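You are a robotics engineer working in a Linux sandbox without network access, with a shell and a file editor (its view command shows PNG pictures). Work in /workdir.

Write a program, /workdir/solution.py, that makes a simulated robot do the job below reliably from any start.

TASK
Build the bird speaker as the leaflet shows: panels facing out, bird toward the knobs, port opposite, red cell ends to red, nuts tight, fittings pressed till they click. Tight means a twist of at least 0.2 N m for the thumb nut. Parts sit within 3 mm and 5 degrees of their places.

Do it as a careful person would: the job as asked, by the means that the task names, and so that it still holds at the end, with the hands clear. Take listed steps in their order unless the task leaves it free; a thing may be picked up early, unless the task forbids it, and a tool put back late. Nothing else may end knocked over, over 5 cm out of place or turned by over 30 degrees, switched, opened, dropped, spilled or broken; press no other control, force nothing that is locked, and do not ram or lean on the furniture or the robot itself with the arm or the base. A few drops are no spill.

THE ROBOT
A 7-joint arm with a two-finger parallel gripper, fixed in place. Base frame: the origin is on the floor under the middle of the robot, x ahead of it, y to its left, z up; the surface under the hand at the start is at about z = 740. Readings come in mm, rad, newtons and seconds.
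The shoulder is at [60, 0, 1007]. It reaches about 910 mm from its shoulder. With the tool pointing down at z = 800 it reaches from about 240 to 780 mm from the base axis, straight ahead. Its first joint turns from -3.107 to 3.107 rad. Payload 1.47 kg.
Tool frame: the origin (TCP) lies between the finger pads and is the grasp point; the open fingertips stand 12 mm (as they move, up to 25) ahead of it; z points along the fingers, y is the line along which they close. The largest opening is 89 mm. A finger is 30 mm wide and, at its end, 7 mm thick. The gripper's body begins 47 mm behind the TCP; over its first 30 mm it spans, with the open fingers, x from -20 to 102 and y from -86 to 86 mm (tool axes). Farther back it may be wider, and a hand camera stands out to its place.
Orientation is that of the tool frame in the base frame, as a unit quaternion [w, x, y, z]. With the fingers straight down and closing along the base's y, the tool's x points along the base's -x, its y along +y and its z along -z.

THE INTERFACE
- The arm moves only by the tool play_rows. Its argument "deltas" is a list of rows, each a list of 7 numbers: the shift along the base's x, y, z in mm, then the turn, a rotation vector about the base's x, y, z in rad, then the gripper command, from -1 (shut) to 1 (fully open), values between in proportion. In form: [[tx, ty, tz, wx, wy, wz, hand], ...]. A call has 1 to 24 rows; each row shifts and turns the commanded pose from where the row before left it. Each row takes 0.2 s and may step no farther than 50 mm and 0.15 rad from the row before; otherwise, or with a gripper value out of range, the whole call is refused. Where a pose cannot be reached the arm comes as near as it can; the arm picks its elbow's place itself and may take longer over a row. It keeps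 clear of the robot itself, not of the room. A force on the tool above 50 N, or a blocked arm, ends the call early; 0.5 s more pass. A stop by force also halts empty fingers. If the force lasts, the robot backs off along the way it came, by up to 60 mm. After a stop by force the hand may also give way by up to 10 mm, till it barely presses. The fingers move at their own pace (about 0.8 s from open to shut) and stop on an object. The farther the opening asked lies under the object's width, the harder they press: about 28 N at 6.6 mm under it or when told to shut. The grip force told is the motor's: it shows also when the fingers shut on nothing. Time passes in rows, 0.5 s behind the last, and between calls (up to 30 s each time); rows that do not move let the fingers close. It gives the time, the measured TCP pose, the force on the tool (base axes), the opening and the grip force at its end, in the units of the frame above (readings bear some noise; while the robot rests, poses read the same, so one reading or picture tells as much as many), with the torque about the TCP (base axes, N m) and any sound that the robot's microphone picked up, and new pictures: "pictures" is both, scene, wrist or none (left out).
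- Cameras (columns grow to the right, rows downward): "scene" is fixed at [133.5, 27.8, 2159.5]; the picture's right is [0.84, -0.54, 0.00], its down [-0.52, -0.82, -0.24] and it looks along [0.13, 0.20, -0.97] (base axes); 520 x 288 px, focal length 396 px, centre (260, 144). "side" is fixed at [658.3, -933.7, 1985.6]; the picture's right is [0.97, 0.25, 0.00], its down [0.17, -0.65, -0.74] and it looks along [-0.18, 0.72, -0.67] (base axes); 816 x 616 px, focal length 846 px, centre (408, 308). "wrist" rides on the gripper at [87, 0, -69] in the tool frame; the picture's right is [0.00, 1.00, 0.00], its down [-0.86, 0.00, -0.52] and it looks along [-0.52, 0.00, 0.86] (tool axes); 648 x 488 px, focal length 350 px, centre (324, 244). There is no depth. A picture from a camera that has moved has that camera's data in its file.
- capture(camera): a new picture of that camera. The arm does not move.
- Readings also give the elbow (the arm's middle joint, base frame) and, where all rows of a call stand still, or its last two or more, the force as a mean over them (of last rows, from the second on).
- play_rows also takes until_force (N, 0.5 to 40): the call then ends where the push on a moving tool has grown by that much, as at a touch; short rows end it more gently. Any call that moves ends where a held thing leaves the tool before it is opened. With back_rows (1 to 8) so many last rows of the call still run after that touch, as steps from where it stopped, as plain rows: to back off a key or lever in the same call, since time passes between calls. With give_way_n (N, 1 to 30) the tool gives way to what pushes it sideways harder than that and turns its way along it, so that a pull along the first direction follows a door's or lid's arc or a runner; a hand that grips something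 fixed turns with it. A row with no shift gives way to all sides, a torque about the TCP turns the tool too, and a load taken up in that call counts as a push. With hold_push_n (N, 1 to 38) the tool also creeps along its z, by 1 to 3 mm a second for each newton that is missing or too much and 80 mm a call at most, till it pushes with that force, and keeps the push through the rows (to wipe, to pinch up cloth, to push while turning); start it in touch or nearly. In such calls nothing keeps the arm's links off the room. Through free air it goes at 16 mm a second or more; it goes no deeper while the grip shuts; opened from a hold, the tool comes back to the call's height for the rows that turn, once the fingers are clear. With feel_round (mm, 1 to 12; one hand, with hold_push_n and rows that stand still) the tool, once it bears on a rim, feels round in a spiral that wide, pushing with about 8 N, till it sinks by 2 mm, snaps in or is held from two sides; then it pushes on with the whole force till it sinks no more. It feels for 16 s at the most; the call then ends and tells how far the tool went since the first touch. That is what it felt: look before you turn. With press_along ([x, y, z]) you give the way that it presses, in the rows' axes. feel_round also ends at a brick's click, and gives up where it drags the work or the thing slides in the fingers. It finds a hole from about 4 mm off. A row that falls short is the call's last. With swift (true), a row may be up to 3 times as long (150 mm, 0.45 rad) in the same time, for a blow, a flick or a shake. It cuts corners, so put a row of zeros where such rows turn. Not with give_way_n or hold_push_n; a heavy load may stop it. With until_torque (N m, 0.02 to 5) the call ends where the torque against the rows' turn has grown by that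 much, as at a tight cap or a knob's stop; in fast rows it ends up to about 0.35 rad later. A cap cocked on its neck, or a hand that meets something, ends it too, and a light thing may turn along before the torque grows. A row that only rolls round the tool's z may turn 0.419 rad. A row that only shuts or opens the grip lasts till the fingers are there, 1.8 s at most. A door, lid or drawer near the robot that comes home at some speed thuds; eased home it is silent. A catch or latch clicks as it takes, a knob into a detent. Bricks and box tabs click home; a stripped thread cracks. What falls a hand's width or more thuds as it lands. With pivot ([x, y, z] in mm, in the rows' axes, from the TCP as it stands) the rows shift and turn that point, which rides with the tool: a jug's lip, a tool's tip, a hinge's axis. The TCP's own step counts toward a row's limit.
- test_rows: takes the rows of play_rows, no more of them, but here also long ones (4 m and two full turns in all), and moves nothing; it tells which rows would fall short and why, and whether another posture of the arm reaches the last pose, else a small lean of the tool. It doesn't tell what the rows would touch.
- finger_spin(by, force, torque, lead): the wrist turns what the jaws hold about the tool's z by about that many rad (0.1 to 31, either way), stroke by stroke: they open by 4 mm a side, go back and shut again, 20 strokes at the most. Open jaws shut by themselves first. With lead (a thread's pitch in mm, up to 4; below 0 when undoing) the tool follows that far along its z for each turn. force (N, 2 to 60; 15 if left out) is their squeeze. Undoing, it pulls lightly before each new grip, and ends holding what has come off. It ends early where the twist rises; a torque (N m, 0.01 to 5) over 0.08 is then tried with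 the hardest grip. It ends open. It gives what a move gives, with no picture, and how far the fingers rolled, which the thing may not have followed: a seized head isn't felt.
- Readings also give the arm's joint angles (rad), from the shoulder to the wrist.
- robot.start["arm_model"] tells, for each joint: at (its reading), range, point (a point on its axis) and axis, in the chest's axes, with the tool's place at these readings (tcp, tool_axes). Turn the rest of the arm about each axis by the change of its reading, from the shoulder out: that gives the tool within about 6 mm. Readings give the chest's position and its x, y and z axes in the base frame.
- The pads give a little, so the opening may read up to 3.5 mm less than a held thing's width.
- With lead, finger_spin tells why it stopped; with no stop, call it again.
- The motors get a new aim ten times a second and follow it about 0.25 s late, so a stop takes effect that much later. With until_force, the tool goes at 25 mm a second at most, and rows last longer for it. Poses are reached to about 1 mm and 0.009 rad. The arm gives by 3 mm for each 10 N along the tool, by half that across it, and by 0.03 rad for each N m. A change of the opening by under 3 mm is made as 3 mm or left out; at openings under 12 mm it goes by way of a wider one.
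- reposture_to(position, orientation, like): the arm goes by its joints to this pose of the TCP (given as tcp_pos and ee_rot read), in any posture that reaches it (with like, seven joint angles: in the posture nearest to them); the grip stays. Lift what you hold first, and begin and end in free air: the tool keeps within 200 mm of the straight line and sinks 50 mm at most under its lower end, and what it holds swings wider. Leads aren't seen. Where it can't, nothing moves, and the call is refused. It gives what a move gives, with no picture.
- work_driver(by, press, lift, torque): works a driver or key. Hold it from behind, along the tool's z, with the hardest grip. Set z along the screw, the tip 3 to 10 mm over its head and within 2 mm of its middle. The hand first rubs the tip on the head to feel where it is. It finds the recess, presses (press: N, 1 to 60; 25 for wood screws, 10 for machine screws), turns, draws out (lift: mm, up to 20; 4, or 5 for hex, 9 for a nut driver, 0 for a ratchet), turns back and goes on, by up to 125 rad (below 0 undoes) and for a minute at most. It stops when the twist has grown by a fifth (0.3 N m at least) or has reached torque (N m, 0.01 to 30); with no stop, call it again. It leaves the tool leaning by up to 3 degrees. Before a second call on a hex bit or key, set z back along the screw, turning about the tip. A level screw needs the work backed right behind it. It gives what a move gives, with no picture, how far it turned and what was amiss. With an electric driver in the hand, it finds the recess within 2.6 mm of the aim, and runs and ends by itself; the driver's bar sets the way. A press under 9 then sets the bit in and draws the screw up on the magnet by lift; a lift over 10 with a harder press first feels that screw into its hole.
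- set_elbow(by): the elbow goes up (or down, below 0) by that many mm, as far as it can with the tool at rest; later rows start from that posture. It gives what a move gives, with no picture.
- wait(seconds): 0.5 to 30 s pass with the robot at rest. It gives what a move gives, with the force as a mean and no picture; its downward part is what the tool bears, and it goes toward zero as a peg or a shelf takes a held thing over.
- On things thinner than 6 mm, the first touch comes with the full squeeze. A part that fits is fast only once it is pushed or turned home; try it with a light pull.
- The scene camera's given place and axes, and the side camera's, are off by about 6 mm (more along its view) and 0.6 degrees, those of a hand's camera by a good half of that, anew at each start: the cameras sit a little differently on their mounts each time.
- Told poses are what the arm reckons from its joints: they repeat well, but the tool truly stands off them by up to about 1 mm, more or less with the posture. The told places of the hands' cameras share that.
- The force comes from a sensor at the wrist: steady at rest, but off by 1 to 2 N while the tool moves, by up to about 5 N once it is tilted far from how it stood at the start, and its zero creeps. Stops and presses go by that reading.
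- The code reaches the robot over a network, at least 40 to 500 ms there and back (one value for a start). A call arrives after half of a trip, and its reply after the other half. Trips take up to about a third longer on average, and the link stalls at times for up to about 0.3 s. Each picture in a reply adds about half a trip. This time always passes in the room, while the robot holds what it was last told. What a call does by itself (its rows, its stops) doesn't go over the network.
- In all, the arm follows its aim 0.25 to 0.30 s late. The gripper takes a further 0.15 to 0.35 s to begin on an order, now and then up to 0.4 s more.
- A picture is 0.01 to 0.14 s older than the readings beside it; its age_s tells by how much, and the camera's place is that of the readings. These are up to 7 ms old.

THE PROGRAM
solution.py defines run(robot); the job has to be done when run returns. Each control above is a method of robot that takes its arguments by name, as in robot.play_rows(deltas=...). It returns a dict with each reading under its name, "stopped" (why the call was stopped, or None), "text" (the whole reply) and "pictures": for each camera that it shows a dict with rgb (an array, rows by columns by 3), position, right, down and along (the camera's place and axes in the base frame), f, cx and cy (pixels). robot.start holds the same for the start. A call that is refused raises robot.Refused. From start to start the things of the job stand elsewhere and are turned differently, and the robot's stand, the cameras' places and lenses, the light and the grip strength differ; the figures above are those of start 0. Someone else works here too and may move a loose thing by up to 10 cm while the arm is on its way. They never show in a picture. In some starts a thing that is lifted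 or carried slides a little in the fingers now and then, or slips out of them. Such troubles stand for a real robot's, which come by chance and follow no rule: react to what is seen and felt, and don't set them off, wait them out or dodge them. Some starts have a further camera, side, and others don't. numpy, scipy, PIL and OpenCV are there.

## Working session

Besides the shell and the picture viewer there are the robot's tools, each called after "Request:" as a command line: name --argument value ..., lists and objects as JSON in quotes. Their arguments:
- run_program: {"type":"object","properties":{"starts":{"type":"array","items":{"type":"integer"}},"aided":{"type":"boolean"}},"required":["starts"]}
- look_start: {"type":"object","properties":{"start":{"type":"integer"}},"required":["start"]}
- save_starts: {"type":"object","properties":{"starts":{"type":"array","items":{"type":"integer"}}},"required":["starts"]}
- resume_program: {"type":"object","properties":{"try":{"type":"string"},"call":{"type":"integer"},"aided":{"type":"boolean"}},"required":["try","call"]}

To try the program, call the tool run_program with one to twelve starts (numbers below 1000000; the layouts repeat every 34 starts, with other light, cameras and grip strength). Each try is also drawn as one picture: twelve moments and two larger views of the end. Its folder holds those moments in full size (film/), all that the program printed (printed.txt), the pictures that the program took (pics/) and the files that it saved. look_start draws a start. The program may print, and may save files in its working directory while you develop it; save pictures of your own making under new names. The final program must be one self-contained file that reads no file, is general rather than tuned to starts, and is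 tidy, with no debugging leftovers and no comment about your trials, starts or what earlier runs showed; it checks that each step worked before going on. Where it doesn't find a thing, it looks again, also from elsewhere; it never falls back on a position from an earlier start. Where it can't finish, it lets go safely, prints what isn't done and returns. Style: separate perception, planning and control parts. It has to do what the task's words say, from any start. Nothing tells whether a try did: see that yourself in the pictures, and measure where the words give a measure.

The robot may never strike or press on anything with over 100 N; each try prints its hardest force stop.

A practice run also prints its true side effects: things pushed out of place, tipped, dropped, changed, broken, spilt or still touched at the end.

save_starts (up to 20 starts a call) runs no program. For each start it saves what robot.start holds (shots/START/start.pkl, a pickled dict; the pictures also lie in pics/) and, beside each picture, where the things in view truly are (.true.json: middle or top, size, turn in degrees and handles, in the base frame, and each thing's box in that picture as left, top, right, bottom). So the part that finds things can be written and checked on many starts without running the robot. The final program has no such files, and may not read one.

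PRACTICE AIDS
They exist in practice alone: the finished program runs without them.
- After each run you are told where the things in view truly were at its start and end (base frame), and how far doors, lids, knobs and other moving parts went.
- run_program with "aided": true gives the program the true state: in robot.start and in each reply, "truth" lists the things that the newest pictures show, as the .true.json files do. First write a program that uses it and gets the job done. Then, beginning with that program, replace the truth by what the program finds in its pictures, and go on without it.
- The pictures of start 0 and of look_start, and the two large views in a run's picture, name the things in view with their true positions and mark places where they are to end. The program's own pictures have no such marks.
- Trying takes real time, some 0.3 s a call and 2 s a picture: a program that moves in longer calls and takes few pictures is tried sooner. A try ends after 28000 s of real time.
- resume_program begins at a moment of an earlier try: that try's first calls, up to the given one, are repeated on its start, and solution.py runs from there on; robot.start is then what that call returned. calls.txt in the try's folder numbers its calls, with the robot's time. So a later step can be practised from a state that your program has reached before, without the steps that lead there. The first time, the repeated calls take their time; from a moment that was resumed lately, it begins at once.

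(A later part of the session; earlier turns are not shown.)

```bash
cd /workdir; cat src/e_scene.py
```

```text
# =============================================================================
# Perception: what is known of the bench
# =============================================================================

BORNE_OUT = 0.42    # the least merit of a fit that is believed
CLEAR_EDGES = 0.55  # with so much support a part is believed even where shadow or sheen hides its colour


@dataclass(eq=False)
class Thing:
    kind: Kind
    frame: np.ndarray
    face: str = ""
    shape: Shape = None     # with all that is built on it
    carving: np.ndarray = None

    def __post_init__(self):
        self.shape = self.shape or self.kind.shape

    @property
    def top(self):
        return carry(self.frame, self.shape.skin)[:, 2].max()

    @property
    def middle(self):
        return carry(self.frame, self.kind.fall.middle)

    @property
    def fallen(self):
        return tilt_of(self.frame) > UPRIGHT


class Scene:
    """The plinth with all that is built on it, the leaflet, the trays and the loose parts."""

    def __init__(self):
        self.bench = 740.0
        self.plinth = None
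        self.leaflet = None
        self.trays = {}
        self.loose = []
        self.lost = []      # parts as they were last known
        self.to_do = leaflet_steps()

    def build(self, step):
        self.to_do.remove(step)
        self.plinth.shape = Shape().add(self.plinth.shape, np.eye(4)).add(step.kind.shape, step.seat)

    def obstacles(self, without=None):
        things = (self.plinth, self.leaflet, *self.trays.values(), *self.loose)
        return [(thing.shape, thing.frame) for thing in things if thing and thing is not without]

    def rest(self, kind):
        return flat(0, 0, self.bench + kind.stands)

    def all_of(self, *kinds):
        return [thing for thing in self.loose if thing.kind in kinds]

    def missing(self, kind):
        return sum(step.kind is kind for step in self.to_do) - len(self.all_of(kind))

    def tray_of(self, kind):
        return self.trays[CASE_TRAY if kind in CASE else FITTINGS_TRAY]

    def floor_at(self, point):
        """The height of the level surface under a point."""
        def within(thing, half_sizes, centre=(0, 0)):
            return (np.abs(carry(inverse(thing.frame), point)[:2] - centre) < half_sizes).all()

        if within(self.plinth, (69, 69)) and all(step.kind is not BOARD for step in self.to_do):
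            return self.bench + BOX_TOP
        if within(self.plinth, (77, 100), (0, -23)):
            return self.bench + DECK
        return self.bench + TRAY_FLOOR * any(within(tray, (130, 145)) for tray in self.trays.values())

    def calibrate(self, views):
        """Finds how the camera sits on its mount, and the bench's height, from views round the plinth."""
        for reach in (7, 3, 2):
            self.plinth.frame = fit_mount(views, PLINTH.shape, self.plinth.frame, reach)
        self.bench = self.plinth.frame[2, 3]
        return min(fit_shape([view], PLINTH.shape, self.plinth.frame, [1e-4] * 6, reach=1).support for view in views)

    def read_holders(self, views):
        """Turns each cell's seat so that its red end comes to the holder's red end."""
        reds = [view.likeness("red") for view in views]
        for step in (step for step in self.to_do if step.kind is CELL):
            seats = either_way(step.seat)
            shares = [colour_share(views, reds, carry(self.plinth.frame @ seat, HOLDER_END)) for seat in seats]
            note("holder", *shares)
            step.seat = seats[np.argmax(shares)]

    def locate(self, views, kinds, near, radius):
        """Looks anew for all the parts of these kinds, as they stand in their tray."""
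        self.loose = [thing for thing in self.loose if thing.kind not in kinds]
        for kind in kinds:
            for certainty, frame in find(views, kind, self.rest(kind), near, radius, self.missing(kind), self.obstacles()):
                note("found", kind.name, certainty, frame[:3, 3])
                if certainty > (0.2 if kind.guises > 1 else 0.28):
                    self.loose.append(Thing(kind, frame))

    def worth(self, views, kind, fit):
        """The merit of a fit, less where it floats or sinks in, or where a thing of its colour lies right behind it."""
        points, middle = carry(fit.frame, kind.shape.skin), carry(fit.frame, kind.fall.middle)
        others = around(fit.frame, self.obstacles(), 350)
        gap = min(points[:, 2].min() - self.floor_at(middle), gap_between(kind.shape, fit.frame, others))
        alike = [(thing.shape, thing.frame) for thing in self.loose if thing.kind.paint[0][0] == kind.paint[0][0]]
        backed = np.mean([not view.sees(np.array([2 * middle - view.eye]), alike)[0] for view in views])
        mark = np.clip(mark_evidence(views, kind, fit.frame), -0.1, 0.1)
        return merit(views, kind, fit) + mark - 0.3 * backed ** 2 - 0.02 * np.clip(abs(gap) - 3, 0, 10)

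    def search(self, views, kind, near, radius):
        """Poses of a part that may lie anyhow round a place, each with its worth; the best first."""
        others = around(pose(near), self.obstacles(), radius + 300)
        floors = {self.floor_at(near + offset) for offset in band(0, radius + 10, 0, 60)}
        standing = {self.rest(kind)[2, 3], *(() if kind.slots else (kind.lying(np.eye(4), floor)[2, 3] for floor in floors))}
        level = [fit_close(views, kind, frame, others)
                 for height in standing for _, frame in find(views, kind, flat(0, 0, height), near, radius, 1, others)]
        level += [fit_lying(views, kind, guess, others)
                  for guess in fallen_guesses(views, kind, kind.fall.rests, floors, near, radius, others)[:8]]
        guesses = fallen_guesses(views, kind, kind.fall.turns, {self.bench + 18, *floors}, near, radius, others)[:12]
        guesses += [thing.frame for thing in self.lost if thing.kind is kind and norm(thing.middle - near) < 30]
        free = sorted(level + [fit_fallen(views, kind, guess, others) for guess in guesses], key=lambda fit: -self.worth(views, kind, fit))
        ranked = [(self.worth(views, kind, fit) + 0.08, fit) for fit in level]
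        ranked += [(self.worth(views, kind, fit), fit) for fit in free + [polish(views, kind, fit, others) for fit in free[:2]]]
        return [(worth, levelled(kind, fit.frame)) for worth, fit in sorted(ranked, key=lambda entry: -entry[0])
                if not overlaps(kind.shape, fit.frame, others)]

    def hints(self, views, kind):
        """Places anywhere on the bench at which a lost part may lie; the likeliest first."""
        near, others = self.plinth.frame[:3, 3], self.obstacles()
        guesses = [frame for _, frame in find(views, kind, self.rest(kind), near, 600, self.missing(kind) + 1, others)]
        guesses += fallen_guesses(views, kind, kind.fall.turns[::2], [self.bench + 5], near, 600, others)[:8]
        fits = [fit_fallen(views, kind, guess, others) for guess in guesses]
        places = []
        for fit in sorted(fits, key=lambda fit: -merit(views, kind, fit) - 0.1 * fit.support):
            place = carry(fit.frame, kind.fall.middle)
            if all(norm(place - other) > 100 for other in places):
                note("hint", kind.name, merit(views, kind, fit), fit.support, place)
                places.append(place)
        return places[:self.missing(kind) + 1]

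    def lose(self, thing):
        self.loose = [other for other in self.loose if other is not thing]
        self.lost.append(thing)

    def retrieve(self, views, kind, near, radius):
        """Looks round a place for a lost part. Gives it if it shows."""
        ranked = self.search(views, kind, near, radius)
        for worth, frame in ranked[:2]: note("search", kind.name, worth, carry(frame, kind.fall.middle).round(1), np.degrees(tilt_of(frame)))
        if not ranked or ranked[0][0] < BORNE_OUT + 0.08:
            return None
        part = Thing(kind, ranked[0][1])
        show("found", views, [(kind.shape, part.frame)])
        former = min((thing for thing in self.lost if thing.kind is kind), key=lambda thing: distance(thing.frame, part.frame), default=part)
        self.lost = [thing for thing in self.lost if thing is not former]
        if kind is PANEL and part.fallen:
            read_fallen_panel(views, part, former, self.obstacles())
        if kind is POST and part.fallen:
            part.frame = min(part.frame, end_for_end(kind, part.frame), key=lambda frame: distance(frame, former.frame))
        self.loose.append(part)
        return part

    def review(self, views, near, radius):
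        """Checks the parts thought to lie round a place, and looks there for lost ones. Gives those that it finds."""
        known = [thing for thing in self.loose if norm(thing.middle[:2] - near[:2]) < radius - 15]
        found = [self.retrieve(views, kind, near, radius) for kind in PARTS for _ in range(self.missing(kind))]
        for thing in known:
            if not self.refit(thing, views, fit_leaning if thing.kind is PANEL else fit_standing):
                self.lose(thing)
        if any(thing in self.lost for thing in known):
            found += [self.retrieve(views, kind, near, radius) for kind in PARTS for _ in range(self.missing(kind))]
        return [part for part in found if part]

    def locate_tray(self, views, kind, parts):
        """Looks for the tray round some parts, the first of which lies square in it. Tells whether it shows."""
        places = np.array([part.frame[:2, 3] for part in parts])
        guess = flat(*(places.min(axis=0) + places.max(axis=0)) / 2, self.bench, yaw_of(parts[0].frame))
        yaws = np.add.outer(spaced(4), np.linspace(-0.08, 0.08, 9)).ravel()
        others = [(part.shape, part.frame) for part in parts]
        fit = max((fit_resting(views, kind, start, others, 2, 0.02)
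                   for start in edge_guesses(views, kind.shape, turns(guess, yaws), others, 50)[:4]), key=lambda fit: fit.support)
        note("tray", fit.support, twist_of(inverse(parts[0].frame) @ fit.frame))
        if fit.support > 0.4:
            self.trays[kind] = Thing(kind, fit.frame)
        return fit.support > 0.4

    def free_slots(self, kind):
        """The kind's slots that nothing stands in or lies on."""
        things = [(thing.shape, thing.frame) for thing in self.loose]
        slots = [self.tray_of(kind).frame @ slot for slot in kind.slots]
        return [slot for slot in slots if gap_between(kind.shape, slot, things) > 2]

    def follow(self, host, views, load=(), lost=False):
        """Updates the pose of the plinth or of a tray, which may have slid. Tells whether the views confirm it."""
        guess, spread = host.frame, [3, 3, 0.3, 1e-4, 1e-4, 0.02]
        others = around(guess, [*self.obstacles(without=host), *load], 300)
        fit = fit_shape(views, host.shape, guess, spread, others)
        if lost or fit.support < 0.55:
            guess = edge_guesses(views, host.shape, turns(guess, np.linspace(-0.15, 0.15, 15)), others, 16)[0]
            fit = max(fit, fit_shape(views, host.shape, guess, spread, others), key=lambda fit: fit.support)
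        note(host.kind.name, fit.support, twist_of(inverse(host.frame) @ fit.frame))
        if fit.support > 0.45:
            host.frame = shifted(fit.frame, (self.bench + host.kind.stands - fit.frame[2, 3]) * Z)
        return fit.support > 0.45

    def refit(self, thing, views, fitter):
        """Updates a loose part's pose from close views. Tells whether they confirm it."""
        kind, fitter = thing.kind, fit_loose if thing.fallen else fitter
        fit = fitter(views, kind, thing.frame, around(thing.frame, self.obstacles(without=thing), 300))
        note("spot", fit.support, paint_share(views, kind, fit.frame), twist_of(inverse(thing.frame) @ fit.frame))
        show("spot", views, [(kind.shape, fit.frame)])
        if fit.support < CLEAR_EDGES and merit(views, kind, fit) < BORNE_OUT:
            return False
        thing.frame = levelled(kind, fit.frame) if thing.fallen else fit.frame
        return True

    def fit_on_seat(self, views, step):
        """Where a part is that should lie on its seat, or at least over it; None if it isn't there."""
        place, shape, others = self.plinth.frame @ step.seat, step.kind.shape, self.obstacles()
        heights = np.arange(0, step.mouth + 6, 2.0)
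        best = heights[np.argmax(edge_share(views, shape, place, others, np.outer(heights, Z)))]
        fit = max((fit_shape(views, shape, shifted(place, height * Z), [0.4, 0.4, 2, 0.015, 0.015, 0.02], others)
                   for height in {0.0, best}), key=lambda fit: fit.support)
        note("seated", fit.support, paint_share(views, step.kind, fit.frame), twist_of(inverse(place) @ fit.frame))
        show("seated", views, [(shape, fit.frame), (self.plinth.shape, self.plinth.frame)])
        clear = step.kind in CASE and fit.support >= CLEAR_EDGES
        return fit.frame if clear or merit(views, step.kind, fit) >= BORNE_OUT else None


def paint_share(views, kind, frame):
    paint = kind.paint if tilt_of(frame) < UPRIGHT else kind.fall.paint
    return min(colour_share(views, [view.likeness(colour) for view in views], carry(frame, points)) for colour, points in paint)


def merit(views, kind, fit):
    """How well edges and colours together bear a fit out."""
    paint = paint_share(views, kind, fit.frame)
    return fit.support * (0.5 + paint) if paint > 0.12 and fit.support > 0.3 else 0.0


def fit_close(views, kind, guess, others):
    """Fits a part that has hardly moved since it was last seen."""
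    return fit_resting(views, kind, guess, others, 2, 0.03)


def fit_standing(views, kind, guess, others):
    """Fits a part near the guess. It may have been nudged, or be turned to one of its look-alikes."""
    fit = fit_resting(views, kind, guess, others, 6, 0.06)
    if kind.guises > 1:
        shares = guise_shares(views, kind, fit.frame, others)
        if shares.max() > shares[0] + 0.05:
            note("guises", shares)
            fit = fit_resting(views, kind, turned(fit.frame, spaced(len(shares))[np.argmax(shares)]), others, 1.0, 0.03)
    for _, frame in find(views, kind, flat(0, 0, guess[2, 3]), guess[:3, 3], 25, others=others):
        afresh = fit_resting(views, kind, frame, others, 1.0, 0.03)
        if merit(views, kind, afresh) > max(merit(views, kind, fit), 0.5 * fit.support) + 0.1:
            note("afresh", merit(views, kind, fit), merit(views, kind, afresh))
            fit = afresh
    return fit


def fit_leaning(views, kind, guess, others):
    """Fits a panel near the guess. It may lean either way in its slot."""
    frames = [upright(guess) @ pose(turn=lean * X) for lean in np.linspace(-SLOT_LEAN, SLOT_LEAN, 15)]
    starts = [guess, *edge_guesses(views, kind.shape, frames, others, 21, 1.0)[:3]]
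    return max((fit_close(views, kind, start, others) for start in starts), key=lambda fit: fit.support)


def read_fallen_panel(views, panel, former, others):
    """Makes out which side of a fallen panel is up, and which edge is its top."""
    view = max(views, key=lambda view: abs(unit(view.eye - panel.middle) @ panel.frame[:3, 1]))
    frame = min(either_way(panel.frame), key=lambda frame: (view.eye - panel.middle) @ frame[:3, 1])
    fits = [fit_loose(views, PANEL, spun(frame, angle), around(frame, others, 350)) for angle in spaced(4)]
    relief, face = read_panel(view, fits[0].frame)
    scores = [fit.support - 0.0002 * distance(fit.frame, former.frame) for fit in fits]
    if relief > PLAIN_BACK and face == "bird" and former.carving is not None:
        likes = [np.mean([same_carving(carving(view, fit.frame), former.carving) for view in views]) for fit in fits]
        note("carving", np.array(likes))
        scores = np.add(scores, likes)
    note("fallen panel", np.array([fit.support for fit in fits]), relief, face)
    frame = fits[np.argmax(scores)].frame
    panel.frame, panel.face = (frame, face) if relief > PLAIN_BACK else (either_way(frame)[1], former.face)
    panel.carving = former.carving


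def fit_held(view, kind, held, grip, others):
    """Where a part lies in the hand. It tends to sag; a knock may also shift and turn it between the pads."""
    down = -view.tool[2, :3]
    pads = view.tool @ pose((0, 0, finger_length(grip.width) - 5), np.arctan2(down[0], down[2]) * Y)
    slides = np.stack(np.meshgrid(np.arange(-10, 10.1, 0.5), 0.0, np.arange(-10, 14.1, 0.5)), -1).reshape(-1, 3)
    angles = np.linspace(-0.3, 0.3, 21)
    frames = [pads @ pose(turn=angle * Y) @ inverse(pads) @ view.tool @ held for angle in angles]
    shifts, expected = slides @ pads[:3, :3].T, len(visible_edges(view, kind.shape, view.tool @ held, others)[0])
    shares = np.array([edge_share([view], kind.shape, frame, others, shifts, expected) for frame in frames])
    oddness = np.add.outer(40 * np.abs(angles), np.abs(slides[:, 0]) + np.maximum(0.15 * slides[:, 2], -slides[:, 2]))
    swing, shift = np.unravel_index(np.argmax(shares - 0.03 * np.log1p(oddness)), shares.shape)
    stays, moves = (fit_shape([view], kind.shape, guess, [0.5, 0.6, 1.0, 0.004, 0.012, 0.004], others, 2.0, inverse(guess) @ pads)
                    for guess in (view.tool @ held, shifted(frames[swing], shifts[shift])))
    fit = moves if moves.support > max(stays.support + 0.03, 0.35) else stays
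    return Fit(inverse(view.tool) @ fit.frame, fit.support)
```

```bash
cd /workdir; cat src/f_plan.py src/g_arm.py
```

```text
# =============================================================================
# Planning: what the arm can reach, where it can pass and how it takes a part
# =============================================================================

SHOULDER = np.array([60.0, 0.0, 1007.0])
UPPER_ARM, FOREARM, WRIST_OFFSET = 297.7, 351.2, 76.0
EASY_STRETCH, FULL_STRETCH, FULL_ROLL, FULL_TILT = 615.0, 641.0, 2.93, 1.22
HEADROOM = 162.0    # above this height over the bench the way is free
EASY_PLAN = 8.0     # a plan that costs more comes close to an obstacle or to the end of the reach
BRUSH = 1.5         # the hand's shape is drawn so much too large


def wrist_of(tool):
    """The wrist's distance from the shoulder, and the last joint's angle."""
    axis = tool[:3, 2]
    flange = tool[:3, 3] - WRIST * axis - SHOULDER
    ahead = unit(flange * (1, 1, 0))
    span = norm(flange - WRIST_OFFSET * ahead)
    bend = np.arccos(min((span ** 2 + FOREARM ** 2 - UPPER_ARM ** 2) / (2 * span * FOREARM), 1))
    slope = np.arcsin(flange[2] / span) - bend - 0.22
    forearm = np.cos(slope) * ahead + np.sin(slope) * Z
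    outward = unit(forearm - axis * (forearm @ axis))
    plumb = wrap(np.arctan2(ahead[1], ahead[0]) - np.arctan2(tool[1, 0] + tool[0, 1], tool[0, 0] - tool[1, 1]))
    roll = plumb + wrap(np.arctan2(-outward @ tool[:3, 1], outward @ tool[:3, 0]) - plumb)
    return norm(flange - WRIST_OFFSET * outward), roll


def strain(tool):
    """How awkward a pose is for the arm; infinite where it is out of reach."""
    tilt = np.pi - tilt_of(tool)
    if tilt > FULL_TILT:
        return np.inf
    stretch, roll = wrist_of(tool)
    cramped = norm(carry(tool, -WRIST * Z)[:2] - SHOULDER[:2]) < 240
    if cramped or stretch > FULL_STRETCH or abs(roll) > FULL_ROLL:
        return np.inf
    return 0.08 * roll ** 2 + 5 * max(0.0, abs(roll) - 2.5) + max(0.0, stretch - 605) / 15 + 4 * max(0.0, tilt - 0.8)


def bearing(frame):
    return np.arctan2(*(frame[1::-1, 3] - SHOULDER[1::-1]))


def heading_and_lean(tool, roll):
    """Splits a tool's turn into one about the vertical, counted as the last joint does, and a lean."""
    normal = np.cross(-Z, tool[:3, 2])
    lean = unit(normal) * np.arctan2(norm(normal), -tool[2, 2])
    straight = bearing(tool) - roll
    return straight + wrap(yaw_of(pose(turn=-lean) @ tool) - straight), lean


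def glide(start, goal, roll, stride):
    """Poses along a straight line that turn the way round which the last joint allows."""
    heading, lean = heading_and_lean(start, roll)
    last_heading, last_lean = heading_and_lean(goal, roll if angle_between(start, goal) < 0.2 else wrist_of(goal)[1])
    turn = np.hypot(last_heading - heading, norm(last_lean - lean))
    count = int(np.ceil(max(distance(start, goal) / stride, turn / 0.12, 1)))
    return [pose(start[:3, 3] + k * (goal - start)[:3, 3], lean + k * (last_lean - lean))
            @ flat(0, 0, 0, heading + k * (last_heading - heading)) @ DOWNWARD
            for k in np.arange(1, count + 1) / count]


def climb(tool, rise):
    """Poses that go straight up, and in toward the base where the arm's reach ends."""
    poses, inward = [], np.r_[unit(SHOULDER[:2] - tool[:2, 3]), 0]
    count = int(np.ceil(max(rise, 0) / 20))
    for _ in range(count):
        tool = shifted(tool, rise / count * Z)
        while wrist_of(tool)[0] > FULL_STRETCH + 2:
            tool = shifted(tool, inward)
        poses.append(tool)
    return poses


def lowest(tool, load):
    """The height of the lowest point of the hand and of what it holds."""
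    points = [carry(tool, hand_shape(round(FULL_OPENING / 2)).skin)]
    points += [carry(tool @ held, shape.skin) for shape, held in load]
    return np.vstack(points)[:, 2].min()


def visit_cost(tool, grip, opening, part, obstacles, bench):
    """What it costs to come down to a pose, to open or shut there, and to leave with or without the part."""
    hand, held = hand_shape(round(opening)), inverse(grip.tool)
    if carry(tool, hand_shape(round(grip.width)).skin)[:, 2].min() < bench + 1:
        return np.inf
    obstacles = [(shape, frame) for shape, frame in obstacles if distance(frame, tool) < 480]
    gap = gap_between(hand, tool, obstacles)
    for above in climb(tool, bench + HEADROOM - lowest(tool, [(part, held)])):
        if gap < -BRUSH:
            break
        gap = gap_between(hand, above, obstacles, gap)
        if norm(above[:2, 3] - tool[:2, 3]) > 0.5:
            free = above[2, 3] > tool[2, 3] + 25
            gap = min(gap, gap_between(part, above @ held, obstacles) - 2 * BRUSH) if free else -np.inf
    return np.inf if gap < -BRUSH else 3 * (1 - gap / 12) ** 2 + 4 * max(0.0, 1 - gap)


def twins(kind, frame):
    """The poses in which a part looks as it does in this one."""
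    return [frame @ flat(0, 0, 0, yaw) for yaw in spaced(kind.symmetry or 24)]


@dataclass
class Transfer:
    grip: Grip
    goal: np.ndarray
    cost: float


def plan_transfer(kind, frame, goals, obstacles, bench, grips):
    """The cheapest grip that takes the part from its pose to one of the goals, or None."""
    strains, visits = {}, {}

    def cached(table, tool, work, *details):
        key = tuple(np.round(tool[:3].ravel() + 1e-4, 2))
        if key not in table:
            table[key] = work(tool, *details)
        return table[key]

    options = []
    for grip in grips:
        overlean = max(norm(grip.tipped(frame)[:2, 2]) - SLOT_LEAN + 0.02, 0.0) if grip.tip else 0.0
        taking = grip.cost + 80 * overlean + strain(grip.taking(frame)) if overlean < 0.13 else np.inf
        if np.isfinite(taking):
            options += [Transfer(grip, goal, taking + cached(strains, goal @ grip.tool, strain)) for goal in goals]
    best = Transfer(None, None, np.inf)
    for option in sorted(options, key=lambda option: option.cost):
        grip = option.grip
        for tool, opening in ((grip.taking(frame), grip.coming), (option.goal @ grip.tool, grip.going)):
            if option.cost < best.cost:
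                option.cost += cached(visits, tool, visit_cost, grip, opening, kind.shape, obstacles, bench)
        if option.cost < best.cost:
            best = option
    return best if best.grip else None


def straight(grips):
    """The grips that bear a push."""
    return [grip for grip in grips if norm(grip.tool[:2, 3]) < 5 and grip.tool[2, 2] < -0.95]


def plan_pick(scene, parts, goals, grips, limit=np.inf):
    """Of several like parts, the one that is easiest to take to one of the goals; None if none costs under the limit."""
    plans = [(plan_transfer(part.kind, part.frame, goals, scene.obstacles(without=part), scene.bench, grips), part) for part in parts]
    return min(((plan.cost, part) for plan, part in plans if plan and plan.cost < limit),
               key=lambda entry: entry[0], default=(None, None))[1]


def plan_goal(scene, kind, grip, held, goals):
    """The goal to which a part is best brought as it lies in the hand, or None."""
    grip = replace(grip, tool=inverse(held))
    costs = [strain(goal @ grip.tool) for goal in goals]
    costs = [cost + visit_cost(goal @ grip.tool, grip, grip.going, kind.shape, scene.obstacles(), scene.bench)
             if np.isfinite(cost) else cost for cost, goal in zip(costs, goals)]
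    return goals[np.argmin(costs)] if np.isfinite(min(costs, default=np.inf)) else None


def plan_press(scene, kind, frame):
    """How the fingertips best press on a part in its place."""
    plan = plan_transfer(kind, frame, [frame], scene.obstacles(), scene.bench, kind.presses)
    return plan and plan.grip


def plan_parking(scene, panels, goals):
    """A panel, and the seats in a free slot from which a straight grip can take it on; or None."""
    for slot in sorted(scene.free_slots(PANEL), key=lambda slot: distance(slot, pose(SHOULDER))):
        seats = [seat for seat in either_way(slot) if plan_pick(scene, [Thing(PANEL, seat)], goals, straight(PANEL.grips), EASY_PLAN)]
        panel = plan_pick(scene, panels, seats, PANEL.grips)
        if panel:
            return panel, seats
    return None


def open_places(scene, count=8):
    """The roomiest places within easy reach, in the trays and on the strip of bench between them."""
    first, second = (carry(tray.frame, np.outer(np.linspace(-100, 100, 9), Y)) for tray in scene.trays.values())
    points = np.vstack([first + share * (second - first) for share in np.linspace(-0.15, 1.15, 40)])
    taken = cKDTree(np.vstack([carry(frame, shape.skin)[:, :2] for shape, frame in scene.obstacles()]))
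    worth = np.minimum(taken.query(points[:, :2])[0], 45) - 0.1 * np.abs(norm(points[:, :2] - SHOULDER[:2]) - 520)
    places = []
    for point in points[np.argsort(-worth)]:
        if len(places) < count and scene.floor_at(point) < scene.bench + DECK and all(norm(point - other) > 45 for other in places):
            places.append(point)
    return places


def berths(scene, kind):
    """Sets of poses in which a part can be put down; the best set first."""
    if kind.slots:
        yield [seat for slot in scene.free_slots(kind) for seat in either_way(slot)]
    places, drop = open_places(scene), 1.0 if kind is POST else 6.0
    for turn in kind.fall.releases:
        poses = [flat(*place[:2], 0, bearing(pose(place)) + yaw) @ kind.lying(turn, scene.floor_at(place) + drop)
                 for place in places for yaw in spaced(8)]
        yield [frame for frame in poses if gap_between(kind.shape, frame, around(frame, scene.obstacles(), 400)) > 4]


def resting_place(scene, kind, frame):
    """Where a part can be put down just as it is turned."""
    place = open_places(scene)[0]
    return flat(*place[:2], 0) @ kind.lying(pose(turn=turn_of(frame)), scene.floor_at(place) + 6)


def plan_righting(scene, part):
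    """Grips, and the best set of berths to which one of them takes a fallen part; or None."""
    kind, others = part.kind, scene.obstacles(without=part)
    grips = RELIEF_GRIPS[part.face] if kind is PANEL else kind.fall.grips
    for goals in berths(scene, kind):
        if plan_transfer(kind, part.frame, goals, others, scene.bench, grips):
            return goals, grips
    return None


def plan_plinth_place(scene):
    """A place close by at which the arm reaches all the nuts and panels with ease; None if the plinth stands so."""
    tools = [step.seat @ flat(0, 0, step.mouth) @ step.kind.grips[0].tool for step in scene.to_do if step.kind in (NUT, PANEL)]
    start = scene.plinth.frame

    def overreach(frame):
        return max(max(wrist_of(frame @ tool)[0] for tool in tools) - EASY_STRETCH, 0.0)

    if not tools or overreach(start) < 8:
        return None
    options = []
    for way, slant, yaw in itertools.product((20, 30, 40), both_ways(0.4), both_ways(0.12, 0.24, 0.36)):
        toward = bearing(start) + np.pi + slant
        frame = turned(shifted(start, (way * np.cos(toward), way * np.sin(toward), 0)), yaw)
        options.append((overreach(frame) + 0.1 * way + 15 * abs(yaw) + abs(slant), frame))
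    others = scene.obstacles(without=scene.plinth)
    room = min(gap_between(scene.plinth.shape, start, others), 8)
    return next((frame for _, frame in sorted(options, key=lambda option: option[0])
                 if gap_between(scene.plinth.shape, frame, others) >= room), None)


def viewpoint(scene, target, eye, present, load, heading, headroom):
    """A pose that puts the camera at the eye, or as near as the arm can, with the target well in view."""
    inward, hand = np.r_[unit(SHOULDER[:2] - eye[:2]), 0], hand_shape(round(FULL_OPENING))
    headings = spaced(24) if heading is None else heading + np.array(both_ways(0.2, 0.4))
    for retreat in np.arange(0, 400, 20):
        place, options = eye + retreat * inward, []
        for yaw, pitch in itertools.product(headings, np.arange(-0.3, 0.95, 0.15)):
            tool = flat(0, 0, 0, yaw) @ DOWNWARD @ pose(turn=pitch * Y)
            tool[:3, 3] = place - carry(tool, CAMERA[:3, 3])
            right, down, along = carry(inverse(tool @ CAMERA), target)
            aside = np.hypot(right / along, down / along + 0.12)
            if along > 0 and aside < 0.3:
                cost = strain(tool) + 4 * aside + abs(pitch) + 0.3 * angle_between(tool, present)
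                options.append((cost, tool))
        for cost, tool in sorted(options, key=lambda option: option[0]):
            height = lowest(tool, load) - scene.bench
            if np.isfinite(cost) and height > headroom and all(
                    gap_between(hand, above, scene.obstacles(), 25) >= 25 for above in [tool, *climb(tool, HEADROOM - height)]):
                return tool
        eye = eye + (5 if headroom == HEADROOM else 15) * Z
    return None


# =============================================================================
# Control: the arm and the gripper
# =============================================================================


class Setback(Exception):
    """Something did not go as planned; the step can be tried again, after a new look at the place."""

    def __init__(self, reason, place=None):
        super().__init__(reason)
        self.place = place


class Arm:
    """Moves the tool between poses, and keeps its newest readings."""

    def __init__(self, robot):
        self.robot = robot
        self.mount = np.eye(4)
        self.offsets = []
        self.hand = 1.0
        self.clicks = 0
        self.hitch = None   # why the last move ended early
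        self.tare = np.zeros(3)
        self._read(robot.start)
        self.aim = self.tool

    def _read(self, reply):
        self.reply = reply
        self.opening = reply["width"]
        self.force = np.array(reply["force"]) - self.tare
        self.swivel, self.roll = reply["joint angles"][2], reply["joint angles"][6]
        self.clicks += "snap" in reply["text"] or "click" in reply["text"]
        picture = (reply.get("pictures") or {}).get("wrist")
        if picture:
            self.view = View(picture, self.opening, self.mount)
            self.tool = self.view.tool
            self.offsets.append(self.tool[:3, 3] - reply["tcp_pos"])
        else:
            turn = Rotation.from_quat(np.roll(reply["ee_rot"], -1)).as_rotvec()
            self.tool = pose(reply["tcp_pos"] + np.median(self.offsets, axis=0), turn)

    def play(self, poses, **options):
        """Runs through the poses, one to a row. Tells whether it came to their end."""
        poses = list(poses)
        while poses:
            part, poses = poses[:24], poses[24:]
            rows = [[*(b - a)[:3, 3].tolist(), *turn_of(b @ inverse(a)).tolist(), self.hand]
                    for a, b in zip([self.aim] + part, part)]
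            self._read(self.robot.play_rows(deltas=rows, **{
                key: value for key, value in options.items() if key != "pictures" or not poses}))
            self.aim = part[-1]
            short = distance(self.aim, self.tool) - norm(self.force) * 0.35 + 100 * max(angle_between(self.aim, self.tool) - 0.05, 0)
            self.hitch = self.reply["stopped"] or short > 12 and "hold_push_n" not in options and "it fell short"
            if self.hitch or short > 2.5:
                self.aim = self.tool
            if self.hitch:
                return False
        return True

    def _rows_through(self, waypoints, stride):
        poses, start, roll = [], self.aim, self.roll
        for waypoint in waypoints:
            poses += glide(start, waypoint, roll, stride)
            start, roll = waypoint, roll if angle_between(start, waypoint) < 0.2 else wrist_of(waypoint)[1]
        return poses

    def move(self, waypoints, stride=40.0, look=False):
        """Goes through free air."""
        poses = self._rows_through(waypoints, stride)
        poses.append(poses[-1] if poses else self.aim)
        if not self.play(poses, **({"pictures": "wrist"} if look else {})):
            raise Setback("the arm was stopped: " + self.hitch)
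        miss = twist_of(inverse(self.aim) @ self.tool)
        self.aim = self.aim @ pose(0.5 * miss[:3], 0.3 * miss[3:])

    def look(self):
        self.play([self.aim], pictures="wrist")
        return self.view

    def feel(self, waypoints, force, stride=5.0, **options):
        """Goes slowly till something pushes back with the force. Tells whether the way was free."""
        return self.play(self._rows_through(waypoints, stride), until_force=float(force), **options)

    def settle(self, goal, point=(0, 0, 0), within=0.3):
        """Brings a point that rides with the tool to its goal; the joints take their aims in steps."""
        for attempt in range(8):
            self.move([goal], stride=20)
            miss = carry(goal, point) - carry(self.tool, point)
            if norm(miss[:2]) < within + 0.06 * attempt and abs(miss[2]) < 1:
                break
        if norm(miss) > 2.5:
            raise Setback("the arm does not get to its place")

    def zero(self):
        """Takes the present force reading for no force."""
        self.tare = self.tare + self.force
        self.force = np.zeros(3)

    def press(self, force, depth):
        """Pushes straight down, harder and harder, till something clicks or the force or the depth is reached."""
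        start, clicks = self.tool, self.clicks
        outward = np.r_[unit(start[:2, 3] - SHOULDER[:2]), 0]
        for _ in range(24):
            goal = force if self.clicks == clicks else 7.0
            if self.force[2] > goal - 1.5 or self.tool[2, 3] < start[2, 3] - depth:
                break
            sideways = (0.6 * (start - self.tool)[:3, 3] + 0.1 * self.force) * (1, 1, 0)
            deeper = np.clip(0.3 * (goal - self.force[2]), 0.5, 1.8)
            if not self.play([shifted(self.aim, sideways - deeper * (Z + 0.3 * outward))] * 2):
                break
            trace("push", twist_of(self.tool)[:3] - twist_of(start)[:3], self.force, self.clicks)

    def relax(self):
        """Takes the load off the tool, so that it does not spring when it lets go."""
        for _ in range(5):
            if norm(self.force) < 4:
                break
            outward = np.r_[unit(self.tool[:2, 3] - SHOULDER[:2]), 0]
            back = 0.25 * (self.force[2] - 2) * (Z + 0.3 * outward) + 0.12 * self.force * (1, 1, 0)
            self.play([shifted(self.aim, back)] * 2)

    def feel_round(self, radius):
        self.play([self.aim] * 4, hold_push_n=8.0, press_along=[0, 0, -1], feel_round=float(radius))
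        self.aim = shifted(self.tool, -self.force * (0.15, 0.15, 0.3))

    def rub(self, radius, turn, point):
        """Slides in a small spiral, out and in again, under a light push."""
        phase = np.arange(1, 25) / 24
        sizes, angles = np.sin(np.pi * phase), 6 * np.pi * phase
        centre = carry(self.aim, point)
        rows = [flat(*(centre + radius * size * np.array([np.cos(angle), np.sin(angle), 0])), turn * size * np.sin(0.7 * angle))
                @ shifted(self.aim, -centre) for size, angle in zip(sizes, angles)]
        self.play(rows, hold_push_n=4.0, press_along=[0, 0, -1])
        self.aim = shifted(self.tool, -self.force * (0.15, 0.15, 0.3))

    def set_hand(self, opening):
        """The fingers go to this opening during the next move."""
        self.hand = float(np.clip(2 * opening / FULL_OPENING - 1, -1, 1))

    def open_to(self, opening):
        self.set_hand(opening)
        self.play([self.aim] * 2)

    def straighten_elbow(self):
        """Takes the posture with the elbow upright, from which the wrist turns equally far both ways."""
        turn = np.roll(Rotation.from_matrix(self.tool[:3, :3]).as_quat(), 1)
        like = [float(bearing(self.tool)), -0.3, 0, 2.1, 0, 1.35, float(wrist_of(self.tool)[1])]
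        try:
            self._read(self.robot.reposture_to(position=list(self.reply["tcp_pos"]), orientation=turn.tolist(), like=like))
        except self.robot.Refused:
            return
        self.aim = self.tool

    def spin(self, angle, **options):
        """Turns what is between the fingers. Tells how far they rolled, and whether the twist stopped them."""
        self._read(self.robot.finger_spin(by=float(angle), **options))
        self.aim = self.tool
        self.set_hand(self.opening)
        rolled = re.search(r"fingers rolled: (-?[\d.]+)", self.reply["text"])
        return abs(float(rolled[1])) if rolled else 0.0, "twist" in (self.reply["stopped"] or "")
```

```bash
cd /workdir; cat src/h_look.py
```

```text
# =============================================================================
# Control: looking about
# =============================================================================


@dataclass
class Hold:
    part: Thing
    grip: Grip
    held: np.ndarray    # the part's pose in the tool's frame
    tries: int = 0      # how often it has been aimed at its seat
    slotted: int = 0    # and at a slot in its tray


class Lookout:
    """Carries the hand over the bench, and takes the pictures from which the scene is known."""

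    def __init__(self, robot):
        self.arm = Arm(robot)
        self.scene = Scene()
        self.hold = None

    @property
    def load(self):
        return [(self.hold.part.shape, self.hold.held)] if self.hold else []

    def way_up(self, tool):
        return climb(tool, self.scene.bench + HEADROOM - lowest(tool, self.load))

    def travel(self, goal, look=False):
        """Goes up into free air, across, and down to the goal."""
        arm = self.arm
        if norm((goal - arm.aim)[:2, 3]) < 10 and angle_between(goal, arm.aim) < 0.1:
            arm.move([goal], look=look)
        else:
            arm.move([*self.way_up(arm.aim), *self.way_up(goal)[::-1], goal], look=look)

    def look_at(self, target, eye, heading=None, headroom=HEADROOM):
        tool = viewpoint(self.scene, target, eye, self.arm.tool, self.load, heading, headroom)
        if tool is None:
            raise Setback("no view of the place can be had")
        self.travel(tool, look=True)
        self.arm.view.carried = self.load
        return self.arm.view

    def overlook(self, direction, radius, height):
        spoke = np.array([np.cos(direction), np.sin(direction), 0])
        foot = SHOULDER * (1, 1, 0) + self.scene.bench * Z
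        return self.look_at(foot + radius * spoke, foot + (radius - 70) * spoke + height * Z, heading=direction)

    def look_round(self, place, height, twist=0.0, far=300.0, headroom=HEADROOM):
        """Views from three sides of a place at this height over the bench."""
        target = np.r_[place[:2], self.scene.bench + height]
        toward = np.arctan2(*(SHOULDER - target)[1::-1]) + twist
        eyes = [target + far * np.array([0.433 * np.cos(toward + turn), 0.433 * np.sin(toward + turn), 1]) for turn in (-1.9, 0, 1.9)]
        return [self.look_at(target, eye, headroom=headroom) for eye in eyes]

    def sweep(self):
        """Views of the bench to both sides of the plinth."""
        frame = self.scene.plinth.frame
        radius = norm(frame[:2, 3] - SHOULDER[:2]) + 70
        return [self.overlook(bearing(frame) + side, radius, 400) for side in (-0.4, 0.4)]

    def find_plinth(self):
        """Looks from high up, in one direction after the other. Gives the view that shows the plinth."""
        scene = self.scene
        first = bearing(scene.plinth.frame if scene.plinth else self.arm.tool)
        for turn in (0, 0.4, -0.4, 0.9, -0.9, 1.5, -1.5):
            view = self.overlook(first + turn, 570, 520)
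            middle = SHOULDER + 570 * np.array([np.cos(first + turn), np.sin(first + turn), 0])
            shape = scene.plinth.shape if scene.plinth else PLINTH.shape
            for certainty, frame in find([view], replace(PLINTH, shape=shape), scene.rest(PLINTH), middle, 400):
                note("plinth found", certainty, frame[:3, 3])
                if certainty > 0.15:
                    scene.plinth = scene.plinth or Thing(PLINTH, frame)
                    scene.plinth.frame = frame
                    return view
        raise Setback("the plinth is not to be seen")

    def calibrate(self, wide):
        scene, views = self.scene, [wide]
        centre, middle = scene.plinth.frame[:3, 3], bearing(scene.plinth.frame)
        for turn, height, pitch in ((2.2, 200, 0), (0.8, 270, 0.35), (-0.8, 210, -0.2), (-2.2, 270, 0.2)):
            tool = flat(*centre[:2], scene.bench + height, middle + turn) @ DOWNWARD
            self.travel(tool @ pose((0, 0, height - 40), pitch * Y) @ pose((0, 0, 40 - height)), look=True)
            views.append(self.arm.view)
        support = scene.calibrate(views)
        note("calibration", support, twist_of(self.arm.mount), scene.bench)
        if support < 0.4:
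            self.arm.mount[:] = np.eye(4)
            raise Setback("the views of the plinth disagree")
        scene.read_holders(views[1:])

    def limber_up(self):
        """Takes the hand to a place from which the arm can set its elbow upright, and does so."""
        arm, height = self.arm, self.scene.bench + 360
        arm.move([*climb(arm.aim, height - arm.aim[2, 3]), flat(340, 290, height, 0.8) @ DOWNWARD])
        arm.straighten_elbow()

    def survey(self):
        scene = self.scene
        self.limber_up()
        views = [self.find_plinth()]
        self.calibrate(views[0])
        views += self.sweep()
        centre = scene.plinth.frame[:3, 3]
        for _, frame in find(views, LEAFLET, scene.rest(LEAFLET), centre, 400):
            scene.leaflet = Thing(LEAFLET, frame)
        for tray, kinds, height in ((FITTINGS_TRAY, FITTINGS, 20), (CASE_TRAY, CASE, 60)):
            scene.locate(views, [kind for kind in kinds if kind is not CARD], centre, 520)
            if not scene.all_of(*kinds):
                raise Setback(f"the {tray.name} is not to be seen")
            places = np.array([thing.frame[:2, 3] for thing in scene.all_of(*kinds)])
            middle = np.mean(np.percentile(places, (15, 85), axis=0), axis=0)
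            close = self.look_round(middle, height)
            scene.locate(close, kinds, middle, 280)
            if not (scene.all_of(kinds[0]) and scene.locate_tray(close, tray, scene.all_of(*kinds))):
                raise Setback(f"the {tray.name} is not to be made out")
        for kind in PARTS:
            self.seek(kind)
        show("survey", views, scene.obstacles(), False)

    def inspect(self, place, twist=0.0):
        """Brings what is known of a place up to date. What turns up there is looked at more closely."""
        scene, views = self.scene, self.look_round(place, 35, twist)
        for part in scene.review(views, place, 160):
            if part.fallen or abs(part.frame[2, 3] - scene.rest(part.kind)[2, 3]) > 1.5 or part.kind.fall.mark:
                close = self.look_round(part.middle, part.middle[2] - scene.bench, twist + 0.6, 135 + part.kind.radius, 35)
                scene.lose(part)
                scene.retrieve(close + views[1:2], part.kind, part.middle, 15 + part.kind.radius / 2)

    def seek(self, kind):
        """Looks for the parts of a kind that are not accounted for: over the whole bench, then closely where they may be."""
        scene, frame = self.scene, self.scene.plinth.frame
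        for twist in (0.5, -0.5):
            if scene.missing(kind) > 0:
                note("lacking", kind.name)
                views = [self.overlook(bearing(frame) + side + 0.2 * twist, radius, 380)
                         for side, radius in ((-0.7, 560), (-0.3, 720), (0, 450), (0.3, 720), (0.7, 560))]
                for place in scene.hints(views, kind):
                    if scene.missing(kind) > 0:
                        self.inspect(place, twist)

    def face_panel(self, panel, side=0):
        """Looks at the near or the far side of a panel, where its lean shows."""
        turn = sorted(spaced(2), key=lambda turn: turned(panel.frame, turn)[:2, 1] @ (SHOULDER - panel.frame[:3, 3])[:2])[side]
        front = turned(upright(panel.frame), turn)
        view = self.look_at(carry(front, (0, 0, 55)), carry(front, (0, -170, 260)))
        if not panel.face:
            panel.frame = panel.frame @ flat(0, 0, 0, turn)
        if not self.scene.refit(panel, [view], fit_leaning):
            raise Setback("a panel is not where it was seen", front[:3, 3])
        return view

    def name_panels(self):
        """Reads each panel's relief, from the side that faces the robot first."""
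        for panel in (panel for panel in self.scene.all_of(PANEL) if not panel.face and not panel.fallen):
            readings = []
            for side in (0, 1):
                view = self.face_panel(panel, side)
                readings.append((*read_panel(view, panel.frame), panel.frame, carving(view, panel.frame)))
                if readings[-1][0] > PLAIN_BACK:
                    break
            _, panel.face, panel.frame, panel.carving = max(readings, key=lambda reading: reading[0])
```

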